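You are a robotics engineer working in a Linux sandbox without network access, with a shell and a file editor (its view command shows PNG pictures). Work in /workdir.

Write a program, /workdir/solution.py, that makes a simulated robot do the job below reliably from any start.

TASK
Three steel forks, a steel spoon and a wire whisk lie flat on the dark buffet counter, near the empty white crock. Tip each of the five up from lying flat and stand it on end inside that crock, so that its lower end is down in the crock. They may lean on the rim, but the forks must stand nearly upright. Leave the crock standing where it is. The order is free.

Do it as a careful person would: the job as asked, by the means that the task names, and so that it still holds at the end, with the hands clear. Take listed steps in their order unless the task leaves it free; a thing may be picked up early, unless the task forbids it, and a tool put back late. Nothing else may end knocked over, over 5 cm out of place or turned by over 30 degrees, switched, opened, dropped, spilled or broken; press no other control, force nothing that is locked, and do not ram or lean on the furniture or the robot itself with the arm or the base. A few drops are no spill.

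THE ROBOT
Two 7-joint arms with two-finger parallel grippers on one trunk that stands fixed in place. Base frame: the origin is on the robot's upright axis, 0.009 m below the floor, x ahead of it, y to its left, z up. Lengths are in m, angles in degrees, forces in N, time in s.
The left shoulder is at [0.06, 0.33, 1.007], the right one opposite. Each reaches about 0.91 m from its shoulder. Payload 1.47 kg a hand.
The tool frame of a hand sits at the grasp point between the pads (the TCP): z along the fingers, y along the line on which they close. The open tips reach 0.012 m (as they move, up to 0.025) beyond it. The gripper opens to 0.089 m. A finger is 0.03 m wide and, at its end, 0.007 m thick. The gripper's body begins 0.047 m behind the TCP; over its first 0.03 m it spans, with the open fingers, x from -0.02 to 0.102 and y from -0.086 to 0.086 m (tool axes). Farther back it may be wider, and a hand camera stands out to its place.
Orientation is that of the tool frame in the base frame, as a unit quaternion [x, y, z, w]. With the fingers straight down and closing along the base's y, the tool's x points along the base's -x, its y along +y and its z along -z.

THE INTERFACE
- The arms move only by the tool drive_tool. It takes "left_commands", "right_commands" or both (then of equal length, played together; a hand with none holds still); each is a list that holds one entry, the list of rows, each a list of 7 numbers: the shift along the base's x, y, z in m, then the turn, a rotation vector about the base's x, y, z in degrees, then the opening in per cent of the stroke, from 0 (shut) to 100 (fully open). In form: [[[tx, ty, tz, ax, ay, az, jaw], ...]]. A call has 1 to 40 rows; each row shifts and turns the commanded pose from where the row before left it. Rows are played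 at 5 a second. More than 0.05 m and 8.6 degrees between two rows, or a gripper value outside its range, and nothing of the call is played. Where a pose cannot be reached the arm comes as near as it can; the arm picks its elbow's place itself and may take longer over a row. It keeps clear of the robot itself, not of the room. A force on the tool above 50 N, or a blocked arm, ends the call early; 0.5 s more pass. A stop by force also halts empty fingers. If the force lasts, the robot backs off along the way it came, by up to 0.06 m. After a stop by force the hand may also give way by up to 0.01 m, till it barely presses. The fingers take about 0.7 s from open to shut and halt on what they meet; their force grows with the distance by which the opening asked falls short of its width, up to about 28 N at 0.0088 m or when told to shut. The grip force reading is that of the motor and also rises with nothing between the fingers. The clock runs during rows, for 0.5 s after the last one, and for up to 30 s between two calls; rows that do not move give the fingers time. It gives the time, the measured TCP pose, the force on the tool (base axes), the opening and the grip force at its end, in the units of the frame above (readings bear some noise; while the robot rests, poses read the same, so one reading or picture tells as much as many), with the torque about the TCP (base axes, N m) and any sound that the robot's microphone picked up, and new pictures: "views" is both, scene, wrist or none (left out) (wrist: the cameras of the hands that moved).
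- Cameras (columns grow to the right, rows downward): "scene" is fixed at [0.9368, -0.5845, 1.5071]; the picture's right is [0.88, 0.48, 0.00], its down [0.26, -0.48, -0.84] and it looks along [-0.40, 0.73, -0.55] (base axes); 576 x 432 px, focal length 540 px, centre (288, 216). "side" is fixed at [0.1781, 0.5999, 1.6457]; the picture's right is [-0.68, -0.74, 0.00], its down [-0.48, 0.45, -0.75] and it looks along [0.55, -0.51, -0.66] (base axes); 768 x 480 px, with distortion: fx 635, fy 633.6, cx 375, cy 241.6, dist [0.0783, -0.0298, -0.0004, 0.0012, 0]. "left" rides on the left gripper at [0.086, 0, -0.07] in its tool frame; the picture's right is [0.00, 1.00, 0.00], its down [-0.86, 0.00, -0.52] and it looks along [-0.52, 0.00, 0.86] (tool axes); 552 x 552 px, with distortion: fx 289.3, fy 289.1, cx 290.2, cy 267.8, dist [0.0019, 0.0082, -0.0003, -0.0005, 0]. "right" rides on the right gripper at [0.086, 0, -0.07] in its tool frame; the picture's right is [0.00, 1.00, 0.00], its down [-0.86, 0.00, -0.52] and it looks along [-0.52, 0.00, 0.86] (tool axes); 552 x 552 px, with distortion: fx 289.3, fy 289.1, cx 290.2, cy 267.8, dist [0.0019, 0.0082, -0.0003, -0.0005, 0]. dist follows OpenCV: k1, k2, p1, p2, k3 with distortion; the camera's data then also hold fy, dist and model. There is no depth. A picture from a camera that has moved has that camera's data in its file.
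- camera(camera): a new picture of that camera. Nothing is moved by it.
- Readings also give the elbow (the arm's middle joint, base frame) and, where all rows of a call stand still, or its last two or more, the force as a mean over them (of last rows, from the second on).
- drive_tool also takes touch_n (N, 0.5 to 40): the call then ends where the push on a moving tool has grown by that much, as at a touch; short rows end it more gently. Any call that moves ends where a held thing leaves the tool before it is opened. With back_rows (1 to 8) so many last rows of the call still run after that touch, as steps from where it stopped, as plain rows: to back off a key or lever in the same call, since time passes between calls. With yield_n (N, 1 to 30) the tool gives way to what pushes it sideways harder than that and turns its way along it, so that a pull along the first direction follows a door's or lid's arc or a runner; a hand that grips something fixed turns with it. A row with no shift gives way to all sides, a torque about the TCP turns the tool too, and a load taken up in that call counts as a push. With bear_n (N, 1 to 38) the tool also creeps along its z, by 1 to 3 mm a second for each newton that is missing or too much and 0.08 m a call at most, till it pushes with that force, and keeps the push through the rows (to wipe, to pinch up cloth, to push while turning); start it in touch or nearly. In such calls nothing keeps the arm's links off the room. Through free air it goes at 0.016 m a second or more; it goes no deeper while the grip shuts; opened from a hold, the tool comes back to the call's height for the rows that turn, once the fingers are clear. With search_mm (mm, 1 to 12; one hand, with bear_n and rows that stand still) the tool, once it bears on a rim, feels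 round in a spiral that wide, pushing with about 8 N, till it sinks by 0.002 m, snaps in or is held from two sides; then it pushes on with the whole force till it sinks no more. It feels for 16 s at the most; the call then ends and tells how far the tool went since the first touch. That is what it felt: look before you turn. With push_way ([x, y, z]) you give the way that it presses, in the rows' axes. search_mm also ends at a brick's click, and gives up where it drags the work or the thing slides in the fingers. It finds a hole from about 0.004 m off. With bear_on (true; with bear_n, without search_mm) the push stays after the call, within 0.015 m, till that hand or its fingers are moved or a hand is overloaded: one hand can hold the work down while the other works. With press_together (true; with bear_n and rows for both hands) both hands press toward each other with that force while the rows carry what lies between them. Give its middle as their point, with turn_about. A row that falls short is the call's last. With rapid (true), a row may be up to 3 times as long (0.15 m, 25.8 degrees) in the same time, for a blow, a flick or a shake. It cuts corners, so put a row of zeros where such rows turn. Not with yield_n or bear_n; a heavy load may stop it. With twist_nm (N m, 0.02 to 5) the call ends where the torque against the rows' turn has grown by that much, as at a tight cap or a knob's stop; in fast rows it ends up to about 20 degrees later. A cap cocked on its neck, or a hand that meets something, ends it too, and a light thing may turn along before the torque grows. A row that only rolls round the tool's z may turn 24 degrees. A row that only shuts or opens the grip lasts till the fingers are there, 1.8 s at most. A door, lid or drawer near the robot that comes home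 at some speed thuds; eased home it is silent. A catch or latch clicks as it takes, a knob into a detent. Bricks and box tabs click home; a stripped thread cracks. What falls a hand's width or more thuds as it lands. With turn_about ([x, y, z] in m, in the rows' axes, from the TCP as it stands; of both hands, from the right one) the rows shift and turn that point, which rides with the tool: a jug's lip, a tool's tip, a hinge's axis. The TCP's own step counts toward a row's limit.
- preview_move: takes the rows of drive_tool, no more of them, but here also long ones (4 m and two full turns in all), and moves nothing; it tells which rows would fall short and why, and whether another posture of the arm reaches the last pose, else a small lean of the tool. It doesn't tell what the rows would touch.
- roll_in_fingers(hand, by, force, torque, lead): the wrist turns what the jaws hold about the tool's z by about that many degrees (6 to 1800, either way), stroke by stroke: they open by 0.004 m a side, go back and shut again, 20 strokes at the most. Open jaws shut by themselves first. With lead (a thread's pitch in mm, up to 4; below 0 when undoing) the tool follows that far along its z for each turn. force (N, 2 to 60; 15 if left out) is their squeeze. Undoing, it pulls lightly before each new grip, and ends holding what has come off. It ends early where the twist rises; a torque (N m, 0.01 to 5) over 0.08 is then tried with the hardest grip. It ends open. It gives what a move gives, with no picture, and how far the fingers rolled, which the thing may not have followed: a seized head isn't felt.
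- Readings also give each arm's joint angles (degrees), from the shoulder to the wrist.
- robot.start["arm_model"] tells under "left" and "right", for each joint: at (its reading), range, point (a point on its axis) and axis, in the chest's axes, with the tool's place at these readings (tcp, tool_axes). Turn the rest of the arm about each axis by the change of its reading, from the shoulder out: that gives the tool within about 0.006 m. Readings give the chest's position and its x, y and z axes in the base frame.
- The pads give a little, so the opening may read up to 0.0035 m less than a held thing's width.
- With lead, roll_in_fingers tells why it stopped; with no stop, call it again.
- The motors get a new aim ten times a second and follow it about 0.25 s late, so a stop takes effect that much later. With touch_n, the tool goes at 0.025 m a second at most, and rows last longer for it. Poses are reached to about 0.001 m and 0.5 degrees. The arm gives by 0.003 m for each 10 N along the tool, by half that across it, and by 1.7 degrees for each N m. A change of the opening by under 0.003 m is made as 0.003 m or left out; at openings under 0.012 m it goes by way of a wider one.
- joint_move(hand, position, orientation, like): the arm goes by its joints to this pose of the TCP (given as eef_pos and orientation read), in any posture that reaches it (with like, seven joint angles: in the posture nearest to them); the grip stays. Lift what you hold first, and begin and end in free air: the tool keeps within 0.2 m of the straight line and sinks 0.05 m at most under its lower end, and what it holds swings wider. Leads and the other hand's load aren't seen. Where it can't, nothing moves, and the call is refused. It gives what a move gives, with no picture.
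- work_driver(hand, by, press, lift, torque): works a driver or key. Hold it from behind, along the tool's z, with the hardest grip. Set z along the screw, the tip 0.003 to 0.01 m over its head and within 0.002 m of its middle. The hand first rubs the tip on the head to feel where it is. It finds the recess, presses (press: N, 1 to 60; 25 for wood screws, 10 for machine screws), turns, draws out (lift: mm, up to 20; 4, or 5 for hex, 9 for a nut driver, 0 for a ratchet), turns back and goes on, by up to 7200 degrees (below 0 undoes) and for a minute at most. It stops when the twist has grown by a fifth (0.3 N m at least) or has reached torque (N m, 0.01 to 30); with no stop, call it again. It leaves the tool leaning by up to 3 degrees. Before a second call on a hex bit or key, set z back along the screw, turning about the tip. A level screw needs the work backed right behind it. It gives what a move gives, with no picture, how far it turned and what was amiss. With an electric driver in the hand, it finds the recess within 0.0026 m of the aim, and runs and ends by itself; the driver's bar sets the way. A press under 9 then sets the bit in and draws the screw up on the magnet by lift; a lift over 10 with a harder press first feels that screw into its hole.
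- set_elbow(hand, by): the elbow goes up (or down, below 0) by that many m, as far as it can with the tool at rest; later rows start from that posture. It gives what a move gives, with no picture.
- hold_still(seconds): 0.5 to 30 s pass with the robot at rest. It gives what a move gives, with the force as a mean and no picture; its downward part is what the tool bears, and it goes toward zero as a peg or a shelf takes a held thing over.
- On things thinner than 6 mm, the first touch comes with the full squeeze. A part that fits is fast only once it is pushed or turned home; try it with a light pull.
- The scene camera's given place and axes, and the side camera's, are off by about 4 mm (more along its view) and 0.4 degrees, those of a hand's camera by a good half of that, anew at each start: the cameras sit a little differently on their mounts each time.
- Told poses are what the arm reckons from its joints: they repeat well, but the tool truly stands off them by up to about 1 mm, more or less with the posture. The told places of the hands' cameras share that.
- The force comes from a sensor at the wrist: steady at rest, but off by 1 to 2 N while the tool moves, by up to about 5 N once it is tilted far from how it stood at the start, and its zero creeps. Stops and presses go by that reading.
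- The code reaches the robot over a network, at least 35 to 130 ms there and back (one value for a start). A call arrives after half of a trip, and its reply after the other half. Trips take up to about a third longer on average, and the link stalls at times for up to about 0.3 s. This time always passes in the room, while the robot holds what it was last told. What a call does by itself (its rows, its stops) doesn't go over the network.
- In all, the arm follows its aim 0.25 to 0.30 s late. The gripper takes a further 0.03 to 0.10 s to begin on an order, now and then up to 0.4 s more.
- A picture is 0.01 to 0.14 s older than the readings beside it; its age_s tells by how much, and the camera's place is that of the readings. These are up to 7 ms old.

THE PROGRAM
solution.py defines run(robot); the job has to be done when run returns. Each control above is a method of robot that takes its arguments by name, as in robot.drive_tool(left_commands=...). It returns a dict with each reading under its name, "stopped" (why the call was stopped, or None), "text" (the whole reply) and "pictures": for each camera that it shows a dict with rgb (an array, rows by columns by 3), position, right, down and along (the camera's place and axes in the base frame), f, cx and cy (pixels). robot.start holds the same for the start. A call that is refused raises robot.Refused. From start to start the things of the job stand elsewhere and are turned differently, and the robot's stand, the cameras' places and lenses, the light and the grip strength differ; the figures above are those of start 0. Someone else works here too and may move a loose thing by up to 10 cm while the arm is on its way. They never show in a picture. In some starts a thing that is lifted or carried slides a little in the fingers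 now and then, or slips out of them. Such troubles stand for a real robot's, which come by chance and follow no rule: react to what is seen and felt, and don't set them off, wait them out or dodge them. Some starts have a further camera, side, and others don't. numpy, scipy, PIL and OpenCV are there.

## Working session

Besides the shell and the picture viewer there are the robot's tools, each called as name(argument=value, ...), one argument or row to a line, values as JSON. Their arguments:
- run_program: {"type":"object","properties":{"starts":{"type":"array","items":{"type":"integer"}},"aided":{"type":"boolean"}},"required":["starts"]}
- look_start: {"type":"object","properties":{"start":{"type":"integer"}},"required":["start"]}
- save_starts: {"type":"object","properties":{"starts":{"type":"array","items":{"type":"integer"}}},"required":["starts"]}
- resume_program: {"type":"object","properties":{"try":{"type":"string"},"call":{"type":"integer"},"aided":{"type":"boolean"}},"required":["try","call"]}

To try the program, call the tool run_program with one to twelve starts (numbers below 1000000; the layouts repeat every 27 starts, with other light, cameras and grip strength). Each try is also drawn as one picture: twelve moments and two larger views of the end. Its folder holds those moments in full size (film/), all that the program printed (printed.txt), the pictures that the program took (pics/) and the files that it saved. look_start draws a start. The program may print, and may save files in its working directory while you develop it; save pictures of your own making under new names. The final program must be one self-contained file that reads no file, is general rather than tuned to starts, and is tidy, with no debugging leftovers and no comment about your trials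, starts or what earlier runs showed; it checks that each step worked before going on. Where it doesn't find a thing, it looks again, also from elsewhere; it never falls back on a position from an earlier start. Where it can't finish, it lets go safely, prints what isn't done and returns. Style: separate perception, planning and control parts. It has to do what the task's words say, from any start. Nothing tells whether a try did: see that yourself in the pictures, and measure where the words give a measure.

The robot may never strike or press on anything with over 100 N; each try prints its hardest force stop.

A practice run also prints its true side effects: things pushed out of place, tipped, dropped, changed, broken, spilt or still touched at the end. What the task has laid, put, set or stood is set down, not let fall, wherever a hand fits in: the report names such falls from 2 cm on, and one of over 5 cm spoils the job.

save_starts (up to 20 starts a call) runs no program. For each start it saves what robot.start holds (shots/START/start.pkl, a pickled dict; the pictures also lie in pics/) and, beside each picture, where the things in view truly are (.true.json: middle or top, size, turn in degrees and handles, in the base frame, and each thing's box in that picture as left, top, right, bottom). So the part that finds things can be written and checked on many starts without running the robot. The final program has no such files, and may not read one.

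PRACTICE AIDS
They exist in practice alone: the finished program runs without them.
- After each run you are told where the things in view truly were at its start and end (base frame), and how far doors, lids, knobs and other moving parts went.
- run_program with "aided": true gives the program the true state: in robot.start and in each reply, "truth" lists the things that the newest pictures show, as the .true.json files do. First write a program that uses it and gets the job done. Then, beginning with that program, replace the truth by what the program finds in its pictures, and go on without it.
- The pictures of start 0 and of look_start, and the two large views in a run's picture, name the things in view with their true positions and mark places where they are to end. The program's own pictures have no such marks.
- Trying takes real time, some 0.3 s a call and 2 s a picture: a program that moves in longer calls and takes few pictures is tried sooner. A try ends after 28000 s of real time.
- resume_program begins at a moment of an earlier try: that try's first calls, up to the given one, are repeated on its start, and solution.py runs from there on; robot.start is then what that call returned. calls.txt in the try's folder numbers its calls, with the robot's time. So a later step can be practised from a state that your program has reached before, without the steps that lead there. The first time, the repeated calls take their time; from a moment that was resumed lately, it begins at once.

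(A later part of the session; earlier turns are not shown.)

```bash
cd /workdir; cat src/e_kin.py src/f_plan.py
```

```text
# ======================================================================================
# Planning
# ======================================================================================

class Kinematics:
    """Forward and inverse kinematics of one arm, for many postures at once (radians)."""

    def __init__(self, start, side):
        model = start["arm_model"][side]
        chest, axes = np.array(start["chest position"]), np.array(start["chest axes"])
        self.at = np.radians(model["at"])
        low, high = np.array(model["range"]).T
        self.low = np.radians(np.maximum(low + 10, [-180, -180, -180, -180, -115, -52, -180]))
        self.high = np.radians(np.minimum(high - 10, [180, 180, 180, 180, 115, 180, 180]))
        self.points = chest + np.array(model["point"]) @ axes
        self.axes = np.array(model["axis"]) @ axes
        self.axes /= np.linalg.norm(self.axes, axis=1, keepdims=True)
        self.tcp = chest + np.array(model["tcp"]) @ axes
        self.tool = Rot.from_matrix((np.array(model["tool_axes"]) @ axes).T).as_matrix()
        self.shoulder = self.points[0]
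        self.cross = np.array([np.cross(np.eye(3), a) for a in self.axes])

    def forward(self, q):
        """TCP places, tool axes, joint places and joint axes for the postures q (n x 7)."""
        turn, shift = np.tile(np.eye(3), (len(q), 1, 1)), np.zeros((len(q), 3))
        points, axes = [], []
        for point, axis, k, angle in zip(self.points, self.axes, self.cross, (q - self.at).T):
            points.append(turn @ point + shift)
            axes.append(turn @ axis)
            angle = angle[:, None, None]
            turn = turn @ (np.eye(3) + np.sin(angle) * k + (1 - np.cos(angle)) * (k @ k))
            shift = points[-1] - turn @ point
        return turn @ self.tcp + shift, turn @ self.tool, np.stack(points, 1), np.stack(axes, 1)

    def tools(self, q):
        return [Pose(*tool) for tool in zip(*self.forward(np.array(q))[:2])]

    def forearms(self, q):
        """For each posture: the arm from the elbow to the wrist, as rows of x, y, z and radius."""
        return [np.column_stack([np.linspace(joints[3], joints[5], 5), [0.065] * 5]) for joints in self.forward(q)[2]]

    def descend(self, q, place, turn, steps, relax=0.0, lever=0.25):
        """Damped least squares toward a pose; relax draws the elbow up, lever weighs the turn."""
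        for step in range(steps + 1):
            tcp, tool, points, axes = self.forward(q)
            twist = Rot.from_matrix(turn @ tool.transpose(0, 2, 1)).as_rotvec()
            error = np.hstack([place - tcp, lever * twist])
            if step == steps:
                return q, np.linalg.norm(error, axis=1)
            jac = np.concatenate([np.cross(axes, tcp[:, None] - points), lever * axes], 2)
            wish = -relax * (step < steps - 6) * self.strain_slope(q)
            rest = error - np.einsum("nji,nj->ni", jac, wish)
            normal = jac.transpose(0, 2, 1) @ jac + 2e-4 * np.eye(6)
            change = wish + (jac @ np.linalg.solve(normal, rest[..., None]))[..., 0]
            change /= np.maximum(1, np.abs(change).max(1, keepdims=True) / 0.4)
            q = np.clip(q + change, self.low, self.high)

    EASE = np.array([0.0, 0.0, 0.6, 0.0, 0.25, 0.0, 0.0])

    def overshoot(self, q):
        return q - np.clip(q, self.low + 0.3, self.high - 0.3)

    def strain(self, q):
        return (self.EASE * q**2 + 4 * self.overshoot(q)**2).sum(-1)

    def strain_slope(self, q):
        return self.EASE * q + 4 * self.overshoot(q)

    def postures(self, place, turn):
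        """Postures that reach the pose, the easiest first."""
        d = place - self.shoulder
        heading = np.arctan2(d[1], d[0]) * np.sign(self.axes[0][2])
        seeds = np.array([[heading, 0.3, 0, 1.8, q5, 0.5, q7] for q5 in (-1, 0, 1) for q7 in (-2.2, 0, 2.2)])
        q, error = self.descend(seeds, place, turn, 40, 0.3)
        q = q[error < 5e-4]
        return q[np.argsort(self.strain(q))]


def hand_balls(opening):
    """The gripper as rows of x, y, z and radius in the tool's axes."""
    pad, tip = opening / 2, 0.025 - 1.6 * opening ** 2
    balls = [(0.09, 0, -0.08, 0.026), (0.06, 0, -0.115, 0.02), (-0.043, 0, -0.098, 0.023)]
    balls += [(0, 0, z, 0.042) for z in (-0.11, -0.15, -0.19, -0.23, -0.27)]
    for side in (-1, 1):
        balls += [(x, side * (pad + 0.004), tip - 0.004, 0.004) for x in (-0.011, 0, 0.011)]
        balls += [(x, side * (pad + 0.006), z, 0.006) for x in (-0.009, 0.009) for z in (0.006, -0.01)]
        balls += [(0, side * (pad + 0.016), -0.03, 0.016), (0, side * (0.035 + pad / 2), -0.055, 0.02),
                  (0, side * 0.02, -0.075, 0.034)]
    return np.array(balls)


def utensil_balls(utensil):
    """The utensil as rows of x, y, z and radius."""
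    if utensil.shape is WHISK:
        x = WHISK.stations(24)
        return np.column_stack([utensil.at(x), WHISK.half_width(x)])
    points = utensil.pose(outline(utensil.shape, 20)[0])
    return np.column_stack([points, np.full(len(points), 0.0015)])


def carried(balls, pose):
    return np.column_stack([pose(balls[:, :3]), balls[:, 3]])


# The buffet's other things may stand anywhere in these boxes: their low and high corners,
# reckoned from the crock into the counter, to the left and up.
SURROUNDINGS = np.array([[(0.125, -1, 0.1), (1, 1, 1)],  # cereal dispensers
                         [(-0.65, 0.4, -1), (1, 1, 0.34)],  # milk jug, fruit bowl and chafing dish
                         [(0, -1, -1), (1, -0.16, 0.2)],  # toaster
                         [(-0.29, -1, -1), (-0.03, -0.21, 0.03)],  # bread board
                         [(-0.17, -1, -1), (-0.05, -0.25, 0.1)]])  # loaves


@dataclass
class Scene:
    """What is known of the room."""
    counter: Pose
    crock: np.ndarray
    lying: list
    standing: list
    idle_hand: np.ndarray

    def gap(self, balls, lying=True, give=0.0):
        """The least gap between these balls and the things of the scene; utensils may give a little."""
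        centres, radii = balls[:, :3], balls[:, 3]
        x, y, z = (centres - self.crock).T
        beside = np.maximum(np.hypot(x, y) - CROCK_RADIUS, CROCK_BORE - np.hypot(x, y))
        gaps = [np.hypot(beside.clip(0), (z - CROCK_HEIGHT).clip(0))]
        others = np.vstack([self.idle_hand] + [utensil_balls(u) for u in self.standing + self.lying * lying])
        gaps.append((cdist(centres, others[:, :3]) - others[:, 3]).min(1) + give)
        return (np.min(gaps + [z] * lying, 0) - radii).min()

    def room(self, balls):
        """How far these balls keep out of the surroundings; below zero if they reach in."""
        places = ((balls[:, :3] - self.crock) @ self.counter.turn)[:, None]
        return (np.maximum(SURROUNDINGS[:, 0] - places, places - SURROUNDINGS[:, 1]).max(2) - balls[:, 3:]).min()


@dataclass
class Grasp:
    tool: Pose  # where the fingers shut
    held: Utensil  # in the tool's axes
    station: float  # where along the utensil the fingers hold it
    opening: float
    grounded: bool = False  # the fingertips shut along the counter
    posture: np.ndarray = None  # with the tool at HOVER above its pose

    @property
    def foot(self):
        """The station of the end that goes down."""
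        return self.held.shape.x[0 if self.held.shape is WHISK else -1]

    @property
    def width(self):
        return 2 * self.held.shape.half_width(self.station)

    @property
    def by_wires(self):
        return self.held.shape is WHISK and self.station > 0

    @property
    def slack(self):
        """How much wider the fingers open to let go in the crock."""
        return 0.048 if self.by_wires else 0.007

    def balls(self):
        return np.vstack([hand_balls(self.width), utensil_balls(self.held)])


@dataclass
class Insertion:
    way_in: list  # tool poses from above the rim to the crock's floor
    way_over: list  # from there toward the rim
    way_out: list
    standing: Utensil  # as it comes to rest
    posture: np.ndarray  # at the first pose
    cost: float


HOVER = 0.06
SAME_POSTURE = 2.0  # no joint differs by more between postures with the wrist wound the same way
FINGER_CORNER = np.array([-0.015, 0.0, 0.024])
BRINK = -0.045  # the station of a fork or spoon that is laid on the counter's edge
# Where on the rim each kind leans, by choice: bearings from the far side toward the left.
RESTS = {SPOON: (-45, -65, -25, 60, -110, 180), WHISK: (45, 65, 20, 0, -45),
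         FORK: (125, -125, 180, 137, -137, 170, -170, 112, -112, 155, -155)}
# How far from there its foot is set.
RUNS = {SPOON: 0.027, WHISK: 0.037, FORK: 0.023}


class Planner:
    """Chooses grasps, places in the crock and ways between them that one arm can do."""

    def __init__(self, kinematics, scene):
        self.arm, self.scene = kinematics, scene
        self.random, self.variety = np.random.default_rng(0), 0.0

    @property
    def outward(self):
        return heading_of(self.scene.crock - self.arm.shoulder)

    def ranked(self, choices):
        """Orders pairs of cost and choice; with some variety a choice that failed is not repeated."""
        return [choice for _, choice in sorted(choices, key=lambda c: c[0] + self.variety * self.random.random())]

    def posture_for(self, poses, near, within=np.inf):
        """A posture for the first pose from which the arm can follow the others, or None."""
        first = self.arm.postures(poses[0].place, poses[0].turn)
        roomy = np.array([self.scene.room(forearm) for forearm in self.arm.forearms(first)]) > 0
        elbow_up = np.abs(first[:, 2]) < 0.6 + 0.25 * self.variety
        first = first[roomy & elbow_up & (np.abs(first - near).max(1) < within)]
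        q, cost = first, self.arm.strain(first) + 0.1 * ((first - near) ** 2).sum(1)
        for pose in poses[1:] if len(first) else []:
            after, error = self.arm.descend(q, pose.place, pose.turn, 15)
            q, cost = after, cost + np.where(error < 5e-4, self.arm.strain(after) / len(poses), np.inf)
        return first[cost.argmin()] if np.isfinite(cost).any() else None

    def tip_grasps(self, utensil, ways, tilts, stations, height=0.0):
        """The fingertips go down to that height on both sides of the utensil; first choices first."""
        for way, tilt, skew, station in itertools.product(ways, tilts, (0, -15, 15, -30, 30), stations):
            heading = heading_of(utensil.pose.turn[:, 0]) + way
            spot = utensil.pose([station, 0, height - FINGER_CORNER[0] * np.sin(np.radians(tilt))])
            square, tool = (Pose(spot - FINGER_CORNER[2] * turn[:, 2], turn)
                            for turn in (tool_turn(heading, tilt), tool_turn(heading + skew, tilt)))
            opening = 2 * utensil.shape.half_width(station) + 0.021 + abs(skew) / 2000
            cost = abs(wrap(heading - self.outward)) / 120 + tilts.index(tilt) / 3 + abs(skew) / 8
            yield (cost + 2 * stations.index(station),
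                   Grasp(tool, Utensil(utensil.shape, square.inverse() @ utensil.pose), station, opening, not height))

    def round_grasps(self, whisk, ways, cants, stations):
        """The fingers come down round the whisk, and may lean to either side of it; first choices first."""
        axis = whisk.pose.turn[:, 0]
        for way, tilt, cant, station in itertools.product(ways, range(-20, 31, 10), cants, stations):
            heading = heading_of(axis) + way
            turn = spin(axis, cant) @ tool_turn(heading, tilt)
            tool = Pose(whisk.at(station) - 0.008 * turn[:, 2], turn)
            opening = 2 * WHISK.half_width(station + 0.015) + 0.02
            balls = carried(hand_balls(opening), tool)
            tool = tool.moved(max(0, whisk.pose.place[2] - (balls[:, 2] - balls[:, 3]).min()) * UP)
            cost = abs(wrap(heading - self.outward)) / 90 + abs(tilt) / 20 + (cant / 10) ** 2 + stations.index(station)
            yield cost + 1.3, Grasp(tool, Utensil(WHISK, tool.inverse() @ whisk.pose), station, opening)

    def middle_grasps(self, utensil):
        """Grasps near the point of balance, where forks and spoons also arch up from the counter."""
        if utensil.shape is WHISK:
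            return self.round_grasps(utensil, (0, 180), range(-45, 46, 15), (-0.05, -0.08))
        return self.tip_grasps(utensil, (0, 180), (0, 20, 35, 50), (-0.002, 0.018))

    def handle_grasps(self, utensil):
        """The pads take the whole end of a handle that stands out over the counter's edge."""
        station = utensil.shape.x[0] + 0.011
        for tilt in (45, 38, 30):
            turn = tool_turn(heading_of(utensil.pose.turn[:, 0]), tilt)
            tool = Pose(utensil.pose([station, 0, -0.01]) - turn @ FINGER_CORNER, turn)
            yield -tilt / 10, Grasp(tool, Utensil(utensil.shape, tool.inverse() @ utensil.pose), station, 0.036)

    def whisk_grasps(self, whisk):
        """The fingers slant onto the top of the handle from over the wires, or take the cone of wires."""
        yield from self.tip_grasps(whisk, (180,), (38, 32), (-0.036,), 0.009)
        yield from self.round_grasps(whisk, (0,), range(-16, 17, 8), (0.04, 0.07))

    def around(self, utensil):
        """The scene with every other utensil as an obstacle, even close to the counter."""
        others = [u for u in self.scene.standing + self.scene.lying if u is not utensil]
        return replace(self.scene, lying=[], standing=others)

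    def roomy(self, balls, utensil=None, margin=0.01):
        """Whether these balls keep that margin from everything but the counter and that utensil."""
        return min(self.around(utensil).gap(balls, False), self.scene.room(balls)) > margin

    def doable(self, choices, utensil, near):
        """Those of the grasps that the open hand can come down to, the best first."""
        def intrusion(grasp):
            return max(0, 0.005 - self.scene.room(carried(hand_balls(grasp.opening), grasp.tool)))

        others = self.around(utensil)
        for grasp in self.ranked((cost + intrusion(grasp) / 0.005, grasp) for cost, grasp in choices):
            poses = [grasp.tool.moved(HOVER * UP), grasp.tool]
            above, down = (carried(hand_balls(grasp.opening), pose) for pose in poses)
            if min(others.room(above) + 0.005, others.gap(above, False), others.gap(down, False)) > 0.001:
                grasp.posture = self.posture_for(poses, near)
                if grasp.posture is not None:
                    yield grasp

    def overhangs(self, utensil):
        """Whether the handle stands out far enough for the fingers to pass the counter's edge."""
        end, brink = self.scene.counter.inverse()(utensil.at(np.array([utensil.shape.x[0], BRINK])))[:, 0]
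        return end < -0.028 and brink - end > 0.03

    def end_grasp(self, utensil, near, pose=None):
        """The best grasp to stand the utensil in the crock with, as it lies or from that pose; or None."""
        laid = Utensil(utensil.shape, pose or utensil.pose)
        if laid.shape is not WHISK and not self.overhangs(laid):
            return None
        choices = self.whisk_grasps(laid) if laid.shape is WHISK else self.handle_grasps(laid)
        plans = ((self.insertion(grasp, grasp.posture), grasp) for grasp in self.doable(choices, utensil, near))
        found = list(itertools.islice((pair for pair in plans if pair[0]), 1 if laid.shape is WHISK else 3))
        return min(found, key=lambda pair: pair[0].cost)[1] if found else None

    def brink_poses(self, utensil):
        """Places for a fork or spoon with its handle out over the counter's edge."""
        counter = self.scene.counter
        for left, swing in itertools.product(np.arange(-0.18, 0.31, 0.02), (0, -15, 15)):
            turn = spin(UP, swing) @ counter.turn
            pose = Pose(counter([0, left, 0]) - BRINK * turn[:, 0], turn)
            yield np.linalg.norm(pose.place - utensil.pose.place) / 0.05 + abs(left) / 0.15 + abs(swing) / 15, pose

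    def lengthwise_poses(self, whisk):
        """Places for the whisk at which it points toward the arm or away from it."""
        counter = self.scene.counter
        for inland, left, swing in itertools.product((0.13, 0.16), (0.14, 0.18, 0.22, 0.26), (0, 25, -25, 180, 155, -155)):
            pose = Pose(counter([inland, left, 0]), spin(UP, swing) @ counter.turn)
            yield np.linalg.norm(pose.place - whisk.pose.place) / 0.05 + abs(whisk.pose.twist_to(pose)[2]) / 40, pose

    def handier_poses(self, utensil):
        """Places on the counter that are nearer to the arm than where the utensil lies."""
        reach = np.linalg.norm(utensil.pose.place - self.arm.shoulder)
        for inland, left in itertools.product((0.005, 0.045), np.arange(-0.15, 0.28, 0.03)):
            place = self.scene.counter([utensil.shape.x[-1] + inland, left, 0])
            if np.linalg.norm(place - self.arm.shoulder) < reach - 0.03:
                yield np.linalg.norm(place - self.arm.shoulder) / 0.03, Pose(place, utensil.pose.turn)

    def transfer(self, utensil, near):
        """The grasps with which the utensil is taken up and laid where its end is easier to take, or None."""
        grasps = list(itertools.islice(self.doable(self.middle_grasps(utensil), utensil, near), 6))
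        ready = self.lengthwise_poses(utensil) if utensil.shape is WHISK else self.brink_poses(utensil)
        for choices, final in ((ready, True), (self.handier_poses(utensil), False)):
            for pose in self.ranked(choices):
                if not self.roomy(utensil_balls(Utensil(utensil.shape, pose)), utensil, 0.02):
                    continue
                for grasp in grasps:
                    laid = replace(grasp, tool=pose @ grasp.held.pose.inverse())
                    if any(self.doable([(0, laid)], utensil, grasp.posture)):
                        if not final or self.end_grasp(utensil, laid.posture, pose):
                            return grasp, laid
                        break
        return None

    def next_step(self, near):
        """The utensil to take next, its grasp and, unless it goes into the crock, where to lay it; or None."""
        lying = self.ranked((WANTED.index(u.shape) * 5 - self.overhangs(u), u) for u in self.scene.lying)
        due = [u for u in lying if u.shape is lying[0].shape]
        in_the_way = [u for u in lying if u not in due and u.shape is not WHISK and not self.overhangs(u)]
        for to_stand, to_move in ((due, due + in_the_way), (lying, [])):
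            for utensil in to_stand:
                grasp = self.end_grasp(utensil, near)
                if grasp:
                    return utensil, grasp, None
            for utensil in to_move:
                grasps = self.transfer(utensil, near)
                if grasps:
                    return utensil, *grasps
        return None

    @staticmethod
    def upright(grasp, foot, heading, toward=0.0, lean=0.0):
        """The tool's pose with the utensil on that foot, leaning that way, and the fingers on that heading."""
        low, high = grasp.held.at(grasp.foot), grasp.held.at(-grasp.foot)
        turn = Rot.align_vectors([UP, level(heading)], [unit(high - low), UP], [1e4, 1])[0].as_matrix()
        turn = spin(level(toward + 90), lean) @ turn
        return Pose(foot - turn @ low, turn)

    def resting_lean(self, grasp, foot, heading, toward):
        """How far the utensil leans that way until it touches the crock's wall."""
        balls = carried(utensil_balls(grasp.held), self.upright(grasp, np.zeros(3), heading))
        leans = np.arange(0, 40, 0.25)
        x, y, z = (balls[:, :3] @ spin(level(toward + 90), -leans) + foot - self.scene.crock).T
        touching = (np.hypot(x, y) + balls[:, 3:] > CROCK_BORE) & (z < CROCK_HEIGHT + 0.004)
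        return leans[touching.any(0).argmax()]

    def stances(self, grasp):
        """Ways for the held utensil to stand: its foot, the fingers' heading, the way it leans, the
        share of that lean through which the fingers guide it, and how far others may have to give."""
        shape = grasp.held.shape
        face = heading_of((self.upright(grasp, np.zeros(3), 0) @ grasp.held.pose).turn[:, 2])
        for (rank, bearing), heading in itertools.product(enumerate(RESTS[shape]), range(-50, 51, 10)):
            askew = 0 if grasp.by_wires else wrap(2 * (heading + face - bearing)) / 2
            toward = self.outward + bearing + askew * (shape is not SPOON)  # only the spoon rolls on its foot
            foot = self.at_crock(*CROCK_BORE * level(bearing)[:2], CROCK_FLOOR)
            foot = foot - (RUNS[shape] + 0.007 * abs(np.tan(np.radians(toward - self.outward - bearing)))) * level(toward)
            for guided, give in itertools.product((0.75, 0.55), (0, 0.004, 0.008)):
                cost = rank + abs(askew) / 20 + abs(heading) / 30 + 3 * (1 - guided) + give / 0.0005
                if abs(askew) <= 40:
                    yield cost, (cost, foot, self.outward + heading, toward, guided, give)

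    def insertion(self, grasp, near, within=np.inf):
        """The best way to stand the held utensil in a free place in the crock, or None."""
        def clear(balls, poses, margin):
            swept = np.vstack([carried(balls, pose) for pose in poses])
            return min(self.scene.gap(swept, False, give), self.scene.room(swept)) > margin

        out_of_reach = set()
        for cost, foot, heading, toward, guided, give in self.ranked(self.stances(grasp)):
            lean = self.resting_lean(grasp, foot, heading, toward)
            way_over = [self.upright(grasp, foot, heading, toward, share * guided * lean) for share in (0.3, 0.65, 1)]
            back = way_over[-1].moved(-0.06 * way_over[-1].turn[:, 2])
            way_out = [back, back.moved(0.04 * UP - 0.04 * level(self.outward))]
            if not (clear(utensil_balls(grasp.held), way_over, 0.001)
                    and clear(hand_balls(grasp.width + grasp.slack), way_over[-1:] + way_out, 0.003)):
                continue
            for tilt_back in (0, 8, 16):
                way_in = [self.upright(grasp, foot + (CROCK_HEIGHT + 0.01) * UP, heading, self.outward, -tilt_back),
                          self.upright(grasp, foot + 0.06 * UP, heading), way_over[0].moved(0.012 * UP), way_over[0]]
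                if (*foot, heading, tilt_back) not in out_of_reach and clear(grasp.balls(), way_in, 0.002):
                    posture = self.posture_for(way_in + way_over[-1:] + way_out, near, within)
                    if posture is not None:
                        self.dbg = np.round([heading_of(foot + 0.02 * level(toward) - self.scene.crock) - self.outward, heading - self.outward, lean, 100 * guided, tilt_back, 1e3 * give]).astype(int).tolist()
                        rest = self.upright(grasp, foot, heading, toward, lean) @ grasp.held.pose
                        return Insertion(way_in, way_over[1:], way_out, Utensil(grasp.held.shape, rest), posture, cost)
                    out_of_reach.add((*foot, heading, tilt_back))
        return None

    def at_crock(self, ahead, left, up):
        return self.scene.crock + spin(UP, self.outward) @ [ahead, left, up]

    def tipping_poses(self, grasp, heading):
        """Poses with the held utensil on end just over the counter, near where it lay."""
        ahead, left, _ = (grasp.tool(grasp.held.pose.place) - self.scene.crock) @ spin(UP, self.outward)
        if grasp.by_wires:  # the counter bears the handle meanwhile, or it would turn in the fingers
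            feet = [self.at_crock(ahead - back, side, 0.007) for side in (left, 0.16) for back in (0.02, 0.06, -0.02, 0.1)]
            return [self.upright(grasp, foot, heading, heading, lean) for lean in (15, 30) for foot in feet]
        feet = [self.at_crock(ahead, side, up)
                for up in (0.03, 0.075) for ahead in (-0.12, -0.16) for side in (np.clip(left, -0.08, 0.15), -0.08)]
        return [self.upright(grasp, foot, heading + veer) for foot in feet for veer in (0, -25, 25)]

    def peering_poses(self, left):
        """Poses from which the hand's camera looks over the rim into the crock."""
        return [Pose(self.at_crock(ahead, left, up), tool_turn(self.outward - 200 * left, tilt))
                for ahead in (-0.14, -0.18) for up in (0.22, 0.27) for tilt in (55, 45)]

    def sweep(self, postures, balls):
        """For each posture: the middle of the hand's load on the plan, and its lowest height."""
        centres = np.array([tool(balls[:, :3]) for tool in self.arm.tools(postures)])
        return np.column_stack([centres[..., :2].mean(1), (centres[..., 2] - balls[:, 3]).min(1)])

    def passable(self, way, balls):
        """Whether the load and the forearm keep clear all the way, or as clear as at its ends."""
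        def gaps(postures):
            for tool, forearm in zip(self.arm.tools(postures), self.arm.forearms(postures)):
                moving = np.vstack([carried(balls, tool), forearm])
                yield self.scene.gap(moving), self.scene.room(moving)

        margins = np.min([(0.015, 0.015), *gaps(way[[0, -1]])], 0) - 0.003
        return all((pair > margins).all() for pair in gaps(way))

    def routes(self, start, goal, balls):
        """Ways, as rows of postures, that lead to the goal without touching anything.

        The joints turn evenly while the middle of the hand's load goes straight and its lowest
        point changes height evenly; where that is blocked the way bulges up, aside or toward the robot.
        """
        straight = np.linspace(*self.sweep([start, goal], balls), 25)
        bulges = itertools.product((0, -0.05, -0.1, -0.16), (0, 0.06, -0.06, 0.12, -0.12), (0, 0.03, 0.08, 0.15))
        for bulge in sorted(bulges, key=np.linalg.norm):
            way = np.linspace(start, goal, len(straight))
            wanted = straight + np.outer(np.sin(np.linspace(0, np.pi, len(way))), spin(UP, self.outward) @ bulge)
            for _ in range(3):
                tcp, turn = self.arm.forward(way)[:2]
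                way[1:-1] = self.arm.descend(way, tcp + wanted - self.sweep(way, balls), turn, 4, lever=0.05)[0][1:-1]
            if self.passable(way, balls):
                yield way

    def stops(self, way, balls):
        """As few postures of the way as keep to it when the joints turn evenly from one to the next."""
        wanted = self.sweep(way, balls)
        for count in range(len(way), 1, -1):
            leg = np.linspace(way[0], way[count - 1], count)
            if (np.abs(self.sweep(leg, balls) - wanted[:count]) < [0.1, 0.1, 0.02]).all() and self.passable(leg, balls):
                break
        return [leg[-1]] + (self.stops(way[count - 1:], balls) if count < len(way) else [])
```

```bash
cd /workdir; cat src/g_act.py; cat dev/z_log.py dev/z_resume.py
```

```text
# ======================================================================================
# Control
# ======================================================================================

class Trouble(Exception):
    """A step did not work."""


class Arm:
    STROKE = 0.0887

    def __init__(self, robot, side):
        self.robot, self.side, self.reply, self.jaw = robot, side, robot.start, 100.0
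        self.kinematics = Kinematics(robot.start, side)
        self.camera_rise = 0.0  # makes heights that are seen agree with those that are felt

    @property
    def tool(self):
        return Pose(np.array(self.reply[f"{self.side}_eef_pos"]),
                    Rot.from_quat(self.reply[f"{self.side}_orientation"]).as_matrix())

    @property
    def posture(self):
        return np.radians(self.reply[f"{self.side}_joint angles"])

    @property
    def width(self):
        return self.reply[f"{self.side}_grip_width"]

    @property
    def holding(self):
        return self.jaw == 0 and self.width > 0.002

    def play(self, rows, **options):
        """Plays the rows; gives the reason if they were stopped."""
        for first in range(0, len(rows), 40):
            chunk = np.array(rows[first:first + 40], float).tolist()
            self.reply = self.robot.drive_tool(**{f"{self.side}_commands": [chunk]}, **options)
            if self.reply["stopped"]:
                break
        return self.reply["stopped"]

    def drive(self, poses, step=0.015, **options):
        """Goes straight from pose to pose; gives the reason if it was stopped."""
        rows = []
        for start, end in zip([self.tool] + poses, poses):
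            shift, twist = end.place - start.place, start.twist_to(end)
            count = int(max(np.linalg.norm(shift) / step, np.linalg.norm(twist) / 5)) + 1
            rows += [[*shift / count, *twist / count, self.jaw]] * count
        return self.play(rows, **options)

    def set_opening(self, opening, settle=0, **options):
        before, self.jaw = self.jaw, min(100.0, 100 * opening / self.STROKE)
        self.play([[0] * 6 + [jaw] for jaw in [before] * settle + [self.jaw] * 3], **options)

    def glide(self, way):
        """Takes the tool along the way, easing in and out; gives False, unmoved, if the arm would fall short."""
        poses = [self.tool] + self.kinematics.tools(way[1:])
        lengths = np.cumsum([0] + [np.linalg.norm([*(b.place - a.place) / 0.035, *a.twist_to(b) / 8]) + 1e-6
                                   for a, b in zip(poses, poses[1:])])
        speeds = np.convolve(np.ones(int(lengths[-1]) + 1), np.ones(4))
        marks = np.append(0, np.cumsum(speeds)) / speeds.sum() * lengths[-1] * (1 - 1e-9)
        places = interp1d(lengths, [pose.place for pose in poses], axis=0)(marks)
        turns = Slerp(lengths, Rot.from_matrix([pose.turn for pose in poses]))(marks)

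        def rows(kept):
            twists = (turns[kept[1:]] * turns[kept[:-1]].inv()).as_rotvec(degrees=True)
            return np.column_stack([np.diff(places[kept], axis=0), twists, np.full(len(twists), self.jaw)]).tolist()

        sketch = rows(np.linspace(0, len(marks) - 1, min(len(marks), 41)).round().astype(int))
        if f"{self.side} hand would fall short" in self.robot.preview_move(**{f"{self.side}_commands": [sketch]}):
            return False
        stopped = self.play(rows(np.arange(len(marks))))
        if stopped or np.linalg.norm(self.tool.place - places[-1]) > 0.01:
            raise Trouble(stopped or "the arm fell short")
        return True

    def swing(self, postures):
        """Goes by the joints from posture to posture; gives False if one of them is refused."""
        for posture, tool in zip(postures, self.kinematics.tools(postures)):
            try:
                self.reply = self.robot.joint_move(hand=self.side, position=tool.place.tolist(),
                                                   orientation=Rot.from_matrix(tool.turn).as_quat().tolist(),
                                                   like=np.degrees(posture).tolist())
            except self.robot.Refused:
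                return False
            if self.reply["stopped"]:
                raise Trouble(self.reply["stopped"])
        return True

    def lookout(self, inward):
        """A pose high before the shoulder, clear of the counter, looking that far inward."""
        shoulder = self.kinematics.shoulder
        return Pose(shoulder + [0.39, 0, 0.27], tool_turn(-np.sign(shoulder[1]) * inward, 45))

    def swing_to(self, pose):
        """Goes to a pose well clear of everything, in an easy posture."""
        postures = self.kinematics.postures(pose.place, pose.turn)
        if not any(self.swing([posture]) for posture in postures):
            raise Trouble(f"the {self.side} arm does not reach its lookout")

    def view(self):
        self.play([[0] * 6 + [self.jaw]], views="wrist")
        view = View(self.reply["pictures"][self.side], self.tool, self.width)
        view.origin[2] += self.camera_rise
        return view


class Job:
    """Stands the utensils in the crock with one arm, while the other one watches from the side."""

    def __init__(self, robot):
        self.robot = robot
        self.arms = [Arm(robot, "left"), Arm(robot, "right")]
        self.arm = self.watcher = self.scene = self.planner = None
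        self.sighting = None  # where the watching hand's camera sees the crock
        self.inside = []  # the latest views into the crock
        self.touched = False  # the counter's height has been felt

    def look_around(self):
        """Finds the crock from afar; gives its place and the views of both hands."""
        views = [View(self.robot.start["pictures"]["scene"])]
        for inward in (20, -15, 50):
            for arm in self.arms:
                arm.swing_to(arm.lookout(inward))
                views.append(arm.view())
            crock = find_crock(views)
            if crock is not None:
                return crock, views[-2:]
        raise Trouble("the crock was not found")

    def take_up_stations(self):
        crock, views = self.look_around()
        self.arm, self.watcher = sorted(self.arms, key=lambda arm: np.linalg.norm(arm.kinematics.shoulder - crock))
        ahead = heading_of(crock)
        side = np.sign(self.watcher.kinematics.shoulder[1])
        self.watcher.swing_to(Pose(crock + spin(UP, ahead) @ [-0.33, side * 0.4, 0.42], tool_turn(ahead - side * 55, 65)))
        rough_edge = find_counter(views, crock) or Pose(crock - 0.25 * level(ahead), spin(UP, ahead))
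        self.scene = Scene(rough_edge, crock, [], [], carried(hand_balls(Arm.STROKE) + [0, 0, 0, 0.04], self.watcher.tool))
        self.planner = Planner(self.arm.kinematics, self.scene)
        self.sighting, _ = fit_crock([self.watcher.view()], crock, 0.01)

    def travel(self, poses, grasp=None, like=None):
        """Goes through free air to the first of these poses that it finds a way to.

        Gliding is gentler to a load; going by the joints also brings the elbow back into place.
        """
        arm, planner = self.arm, self.planner
        balls = hand_balls(arm.width) if grasp is None else grasp.balls()
        poses = [pose for pose in poses if planner.roomy(carried(balls, pose))] or poses[:1]
        for gliding, pose in itertools.product((like is not None, like is None), poses):
            goal = planner.posture_for([pose], *((arm.posture,) if like is None else (like, SAME_POSTURE)))
            ways = [] if goal is None else planner.routes(arm.posture, goal, balls)
            for way in itertools.islice(ways, 4 if gliding else 1):
                if arm.glide(way) if gliding else arm.swing(planner.stops(way, balls)):
                    return
        raise Trouble("no free way was found for the arm")

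    def withdraw(self):
        """Takes the hand up and back from the counter, and the arm into an easy posture."""
        tool, lookout = self.arm.tool, self.arm.lookout(0)
        try:
            self.travel([lookout])
        except Trouble:
            self.arm.drive([tool.moved(0.04 * UP - 0.04 * tool.turn[:, 2]), Pose(lookout.place, tool.turn)], 0.03)
            self.arm.swing_to(lookout)

    def check_crock(self, watched):
        """Follows the crock if the watching hand sees it moved; gives whether it stands where it was."""
        shift = crock_shift(watched, self.sighting)
        for place in [self.sighting, self.scene.crock, *(u.pose.place for u in self.scene.standing),
                      *(view.origin for view in self.inside)]:
            place += shift
        self.crock_dbg = np.round(shift * 1e3, 1)
        return not shift.any()

    def look_over(self, inland, shift, tilt):
        """Views of the counter from a row of places that far in from its edge, shifted to the left."""
        self.arm.set_opening(Arm.STROKE)
        counter, views = self.scene.counter, []
        for left in (0.26, 0.12, -0.02, -0.16):
            self.travel([Pose(counter([inland + farther, left + shift, 0.22]), tool_turn(heading, tilt))
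                         for farther in (0, 0.04, -0.04, 0.08)
                         for heading in (heading_of(counter.turn[:, 0]), self.planner.outward)])
            views.append(self.arm.view())
        self.check_crock(self.watcher.view())
        return views

    def map_scene(self, views):
        """Finds the crock and the counter's edge closely, and looks into the empty crock."""
        self.scene.crock, _ = fit_crock(views, self.scene.crock, 0.01)
        counter = find_counter(views, self.scene.crock)
        if counter is None:
            raise Trouble("the counter's edge was not found")
        self.scene.counter = counter
        self.look_inside()

    def survey(self, shift):
        """Finds what lies on the counter, and looks farther back if a utensil is unaccounted for."""
        scene, views = self.scene, self.look_over(-0.07, shift, 46)
        if not (self.touched or scene.standing):
            self.map_scene(views)
        scene.lying = find_utensils(views, scene, self.missing())
        if len(scene.lying) < len(self.missing()):
            scene.lying = find_utensils(self.look_over(0.04, shift, 52), scene, self.missing())
        if len(scene.lying + scene.standing) > len(WANTED):  # one of them did not stay in the crock
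            scene.standing = [utensil for utensil in scene.standing if utensil.score > 0]

    def missing(self):
        """The kinds of the utensils that have not been seen standing in the crock."""
        done = Counter(utensil.shape for utensil in self.scene.standing if utensil.score > 0) if self.scene else {}
        return list((Counter(WANTED) - Counter(done)).elements())

    def correct_heights(self, rise):
        """Moves all that has been seen up or down to where the counter was felt."""
        self.touched, self.arm.camera_rise = True, rise
        for place in [self.scene.crock, self.scene.counter.place, *(u.pose.place for u in self.scene.lying),
                      *(view.origin for view in self.inside)]:
            place[2] += rise

    def aim(self, utensil, grasp):
        """Brings the open fingers close over the utensil and corrects the grasp by a last look."""
        self.travel([grasp.tool.moved(HOVER * UP)], like=grasp.posture)
        if utensil.shape is not WHISK:
            self.arm.set_opening(grasp.opening)
            if self.arm.drive([grasp.tool.moved(0.03 * UP)], touch_n=5):
                raise Trouble("something is in the way of the fingers")
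        seen = fit_utensil(utensil, [self.arm.view()], LYING)
        self.aimed = seen.score
        if seen.score < 0.5 or np.linalg.norm(seen.pose.place - utensil.pose.place) > 0.02:
            self.scene.lying.remove(utensil)
            raise Trouble(f"the {utensil.shape.name} is no longer where it was")
        if utensil.shape is WHISK:
            self.arm.set_opening(grasp.opening)
        seen.pose.place[2] = utensil.pose.place[2]
        grasp.tool = seen.pose @ utensil.pose.inverse() @ grasp.tool
        utensil.pose = seen.pose

    def pinch(self, grasp):
        """Feels for the counter on both sides of the utensil and shuts the fingers along it."""
        over = grasp.tool.moved(0.7 * (self.arm.tool.place - grasp.tool.place) * UP)
        touch = (self.arm.drive([over, grasp.tool.moved(0.009 * UP)], 0.003, touch_n=3)
                 or self.arm.drive([grasp.tool.moved(-0.02 * UP)], 0.001, touch_n=1.5))
        above = self.arm.tool.place[2] - grasp.tool.place[2]
        if not touch or above > (0.005 if self.touched else 0.01):
            raise Trouble("the fingers did not come down on the counter")
        if not self.touched:
            self.correct_heights(above)
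        self.arm.set_opening(0, settle=3, bear_n=2)

    def clasp(self, grasp):
        """Lowers the fingers round the whisk or a handle's free end, and shuts them."""
        over = grasp.tool.moved(0.9 * (self.arm.tool.place - grasp.tool.place) * UP)
        if self.arm.drive([over, grasp.tool], touch_n=3):
            if self.arm.tool.place[2] > grasp.tool.place[2] + 0.006:
                raise Trouble("the fingers came down on something")
            self.arm.drive([self.arm.tool.moved(0.003 * UP)])
        self.arm.set_opening(0)

    def pick(self, utensil, grasp):
        try:
            self.aim(utensil, grasp)
            (self.pinch if grasp.grounded else self.clasp)(grasp)
            grasp.tool = self.arm.tool
            self.arm.drive([grasp.tool.moved(0.004 * UP)], 0.002)
            if not self.arm.holding or self.arm.width > grasp.width + 0.02:
                self.arm.set_opening(grasp.opening)
                raise Trouble(f"the fingers missed the {utensil.shape.name}")
        except Trouble:
            self.arm.drive([self.arm.tool.moved(0.04 * UP)])
            raise
        self.scene.lying.remove(utensil)
        if not grasp.by_wires and self.arm.drive([grasp.tool.moved(0.03 * UP)], 0.008):
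            raise Trouble(f"the {utensil.shape.name} did not come up with the fingers")

    def lay(self, grasp):
        """Lays the held utensil on the counter, with the tool at the grasp's pose."""
        self.travel([grasp.tool.moved(0.03 * UP)], grasp, grasp.posture)
        self.arm.drive([grasp.tool], 0.004, touch_n=2.5)
        laid = grasp.tool @ grasp.held.pose
        place = np.append(laid.place[:2], self.scene.crock[2])
        self.scene.lying.append(Utensil(grasp.held.shape, Pose(place, spin(UP, heading_of(laid.turn[:, 0])))))
        self.arm.set_opening(grasp.opening)
        self.arm.drive([grasp.tool.moved(HOVER * UP)])

    def shift(self, utensil, grasp, laid):
        """Moves the utensil to another place on the counter."""
        self.pick(utensil, grasp)
        laid.tool.place[2] = grasp.tool.place[2]
        self.lay(laid)

    def inspect(self, grasp):
        """Checks the hold and the crock's place; gives whether both are still as they were."""
        watched = self.watcher.view()
        steady = self.check_crock(watched)
        if grasp.by_wires:
            before, tool = grasp.held, self.arm.tool
            seen = fit_hanging_whisk(Utensil(WHISK, tool @ before.pose), [self.arm.view(), watched], grasp.station)
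            if np.linalg.norm(seen.at(grasp.foot) - tool(before.at(grasp.foot))) > 0.008 and seen.score > 0.35:
                grasp.held, steady = Utensil(WHISK, tool.inverse() @ seen.pose, seen.score), False
        if not self.arm.holding:
            raise Trouble(f"the {grasp.held.shape.name} slipped out of the fingers")
        return steady

    def plan_insertion(self, grasp, within=np.inf):
        plan = self.planner.insertion(grasp, self.arm.posture, within)
        if plan is None:
            raise Trouble("no free place was found in the crock")
        return plan

    def lower(self, plan):
        """Sets the utensil on the crock's floor and leans it over; backs out and gives False if blocked."""
        lowest = plan.way_in[-1]
        if not self.arm.drive(plan.way_in[1:-1], 0.005, touch_n=2):
            self.arm.drive([lowest.moved(-0.012 * UP)], 0.001, touch_n=1.5)
        self.higher = higher = self.arm.tool.place[2] - lowest.place[2] + 0.0015
        if self.arm.holding and higher < 0.018:
            self.arm.drive([self.arm.tool.moved(0.0015 * UP)])
            self.arm.drive([pose.moved(higher * UP) for pose in plan.way_over], 0.002, touch_n=1.2)
            return True
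        passed = [pose for pose in plan.way_in[1:] if pose.place[2] > self.arm.tool.place[2]]
        self.arm.drive(passed[::-1] + plan.way_in[:1], 0.01)
        return False

    def stand(self, utensil, grasp):
        """Takes the utensil by its end, tips it up and stands it in the crock."""
        self.pick(utensil, grasp)
        plan = self.plan_insertion(grasp)
        self.travel(self.planner.tipping_poses(grasp, heading_of(plan.way_in[0].turn[:, 2])), grasp, plan.posture)
        for attempt in range(5):
            self.travel(plan.way_in[:1], grasp, plan.posture)
            if self.inspect(grasp) or attempt >= 2:
                if self.lower(plan):
                    self.arm.set_opening(self.arm.width + grasp.slack)
                    self.arm.drive(plan.way_out, 0.01)
                if not self.arm.holding:
                    return self.confirm(plan.standing)
                self.planner.variety += 2
            plan = self.plan_insertion(grasp, SAME_POSTURE)
        raise Trouble("the way into the crock is blocked")

    def look_inside(self):
        self.arm.set_opening(Arm.STROKE)
        views = []
        for left in (0.07, -0.07):
            self.travel(self.planner.peering_poses(left))
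            views.append(self.arm.view())
        self.inside = views

    def confirm(self, expected):
        """Looks from two sides whether the utensil stands in the crock as it was meant to."""
        self.scene.standing.append(expected)
        earlier = self.inside
        self.look_inside()
        if expected.shape is WHISK:
            seen = find_standing_whisk(self.inside, self.scene.crock)
        else:
            seen = find_standing_flatware(expected, self.inside, earlier)
        self.stood = seen and (round(seen.score, 2), np.round(1e3 * (seen.at(0.0) - expected.at(0.0))))
        if seen is None:
            raise Trouble(f"the {expected.shape.name} is not seen standing where it was set")
        self.scene.standing[-1] = seen

    def advance(self):
        """Does the next step; if it fails with the utensil in hand, lays that back where it was."""
        step = self.planner.next_step(self.arm.posture)
        if step is None:
            raise Trouble("nothing that is left can be taken")
        utensil, grasp, laid = step
        try:
            if laid:
                self.shift(utensil, grasp, laid)
            else:
                self.stand(utensil, grasp)
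        finally:
            if self.arm.holding:
                self.lay(grasp)

    def let_go(self):
        """Sets a held thing down on whatever is under it."""
        if self.arm.holding:
            self.arm.drive([self.arm.tool.moved(-0.3 * UP)], 0.005, touch_n=2)
            self.arm.set_opening(self.arm.width + 0.02)

    def work(self):
        self.take_up_stations()
        failures = 0
        for step in range(40):
            if not self.missing() or failures > 5:
                break
            repeats = max(0, failures - 1)
            try:
                self.let_go()
                if repeats:
                    self.withdraw()
                if failures or not step:
                    self.survey((0.0, -0.07, 0.03)[repeats % 3])
                self.planner.variety = 2 * repeats
                self.advance()
                failures = 0
            except (Trouble, self.robot.Refused) as trouble:
                print(f"Looking again: {trouble}")
                failures += 1
        self.let_go()
        self.withdraw()


def run(robot):
    job = Job(robot)
    try:
        job.work()
    except (Trouble, robot.Refused) as trouble:
        print(f"Stopped: {trouble}")
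    for shape in job.missing():
        print(f"Not done: a {shape.name} is not known to stand in the crock")
    if not job.missing():
        print("All five stand in the crock")

# ---- dev logging ----
import pickle, traceback, time
_REC=[]; _T={}
def _truth():
    T=_T.get('t',[]); return '; '.join(f"{t['name'][:2]} {t['centre']} y{t['yaw']:.0f} t{t['tilt']} {t['foot_top_z']}" for t in T if t['name'] in('fork','spoon','whisk') and (t['tilt']>2 or t['foot_top_z'][1]>0.93))
class _Spy:
    def __init__(s,r): s.r=r; s.start=r.start; s.Refused=r.Refused
    def __getattr__(s,n):
        def f(**k):
            try: r=getattr(s.r,n)(**k)
            except s.Refused as e: print('# REFUSED',n,e); raise
            _T['n']=_T.get('n',0)+1
            if 'truth' in r: _T['t']=r['truth']
            side=k.get('hand') or k.get('camera') or ('left' if 'left_commands' in k else 'right')
            if r.get('pictures'): r['side']=side; _REC.append(('pic',_T['n'],r))
            if side+'_eef_pos' in r: print('     ',_T['n'],n[:5],side[0],{a:b for a,b in k.items() if a in('touch_n','bear_n','views')},'t',r['time'],r[side+'_eef_pos'],'F',r[side+'_force'],'w',r[side+'_grip_width'],'q',np.round(r[side+'_joint angles']).astype(int).tolist(),np.round(np.array(k['like'])-r[side+'_joint angles']).astype(int).tolist() if 'like' in k and np.abs(np.array(k['like'])-r[side+'_joint angles']).max()>3 else '',(r['stopped'] or '')[:90])
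            if n=='preview_move' and 'every row' not in r['text']: print('# PREVIEW',r['text'][:300].replace('\n',' '))
            if 'leant' in r['text']: print('# LEANT',[l for l in r['text'].split('\n') if 'leant' in l])
            now={f"{t['name'][:2]} {t['centre']} y{t['yaw']:.0f} t{t['tilt']}" for t in _T.get('t',[]) if t['name'] in('fork','spoon','whisk','cutlery crock')}
            if now-_T.get('old',set()): print('      0      >','; '.join(now-_T.get('old',set())))
            _T['old']=now|{o for o in _T.get('old',set()) if o.endswith('t0')}
            return r
        return f
def _wrap(cls,name,after=None):
    old=getattr(cls,name)
    def new(self,*a,**k):
        try:
            r=old(self,*a,**k)
        finally:
            if cls is Job: _REC.append((name,_T.get('n'),_state(self,a)))
        if after: print('#',name,after(self,r,*a).replace('array','').replace('np.float64','').replace('np.float32','').replace('(','').replace(')','').replace('.,','').replace('.]',']'))
        return r
    setattr(cls,name,new)
def _u(u): return (u.shape.name,u.pose.place.copy(),u.pose.turn.copy(),u.score)
def _state(j,a):
    s=j.scene; g=[x for x in a if isinstance(x,Grasp)]
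    return dict(crock=s.crock.copy(),counter=(s.counter.place.copy(),s.counter.turn),lying=[_u(u) for u in s.lying],standing=[_u(u) for u in s.standing],held=[(_u(Utensil(x.held.shape,j.arm.tool@x.held.pose,x.held.score)),x.station) for x in g],truth=_T.get('t'),outward=j.planner.outward,q=j.arm.posture)
def _err(u):
    c=u.pose([0,0,0.027 if u.shape is WHISK else 0.007]); T=[t for t in _T.get('t',[]) if t['name']==u.shape.name]
    if not T: return ''
    t=min(T,key=lambda t:np.linalg.norm(t['centre']-c)); return f"{np.round(1e3*(c-t['centre'])).astype(int)} t{t['tilt']}"
def _d(u): return f"{u.shape.name[0]} {np.round(u.pose.place,3).tolist()} {heading_of(u.pose.turn[:,0]):.0f} s{u.score:.2f}"
for _n in('survey',): _wrap(Job,_n,lambda j,r,*a:f"crock {np.round(j.scene.crock,4)} edge {np.round(j.scene.counter.inverse()(j.scene.crock)[0],3)} {heading_of(j.scene.counter.turn[:,0]):.0f} "+' | '.join(map(_d,j.scene.lying)))
_wrap(Job,'aim'); _wrap(Job,'advance')
def _pk(j,r,u,g): _T['held']=g.held.pose; return f"{_d(u)} aim {j.aimed:.2f} st {g.station:.3f} w {j.arm.width} {_err(Utensil(u.shape,j.arm.tool@g.held.pose))}"
_wrap(Job,'pick',_pk)
def _in(j,r,g):
    d=_T['held'].inverse()@g.held.pose; c=g.held.shape.spine(g.station)
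    return f"{r} crock {j.crock_dbg} score {g.held.score:.2f} shift {np.round((d(c)-c)*1000)} turn {np.round(Rot.from_matrix(d.turn).as_rotvec(degrees=True))} err {_err(Utensil(g.held.shape,j.arm.tool@g.held.pose))}"
_wrap(Job,'inspect',_in)
_wrap(Job,'confirm',lambda j,r,*a:f"{j.planner.dbg} dz {1e3*j.higher:.0f} {j.stood} "+' | '.join(u.shape.name[0]+_err(u) for u in j.scene.standing))
def run(robot):
    spy=_Spy(robot); _REC.append(('start',0,robot.start))
    try: _run(spy)
    except Exception: print('# CRASH',traceback.format_exc())
    pickle.dump(_REC,open('log.pkl','wb'))
    print('\n'*3000)

# ---- resume support: restore what the earlier try knew ----
def _resume(RUN,CALL):
    R=pickle.load(open(f'/workdir/runs/{RUN}/log.pkl','rb')); st=R[0][2]; d=[x for n,c,x in R if n in('advance','survey','map_scene') and c<=CALL][-1]
    SH={'fork':FORK,'spoon':SPOON,'whisk':WHISK}; U=lambda t:Utensil(SH[t[0]],Pose(t[1],t[2]),t[3])
    init=Job.__init__
    def i2(self,robot):
        for k in('arm_model','chest position','chest axes'): robot.start.setdefault(k,st[k])
        init(self,robot)
    Job.__init__=i2
    def stations(self):
        crock=d['crock']; self.arm,self.watcher=sorted(self.arms,key=lambda arm:np.linalg.norm(arm.kinematics.shoulder-crock))
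        self.scene=Scene(Pose(*d['counter']),crock,[U(t) for t in d['lying']],[U(t) for t in d['standing']],carried(hand_balls(Arm.STROKE)+[0,0,0,0.04],self.watcher.tool))
        self.planner=Planner(self.arm.kinematics,self.scene); self.sighting,_=fit_crock([self.watcher.view()],crock,0.01); self.touched=True
        self.arm.camera_rise=crock[2]-[x for n,c,x in R if n in('survey','map_scene')][0]['crock'][2]; self.look_inside()
    Job.take_up_stations=stations
```

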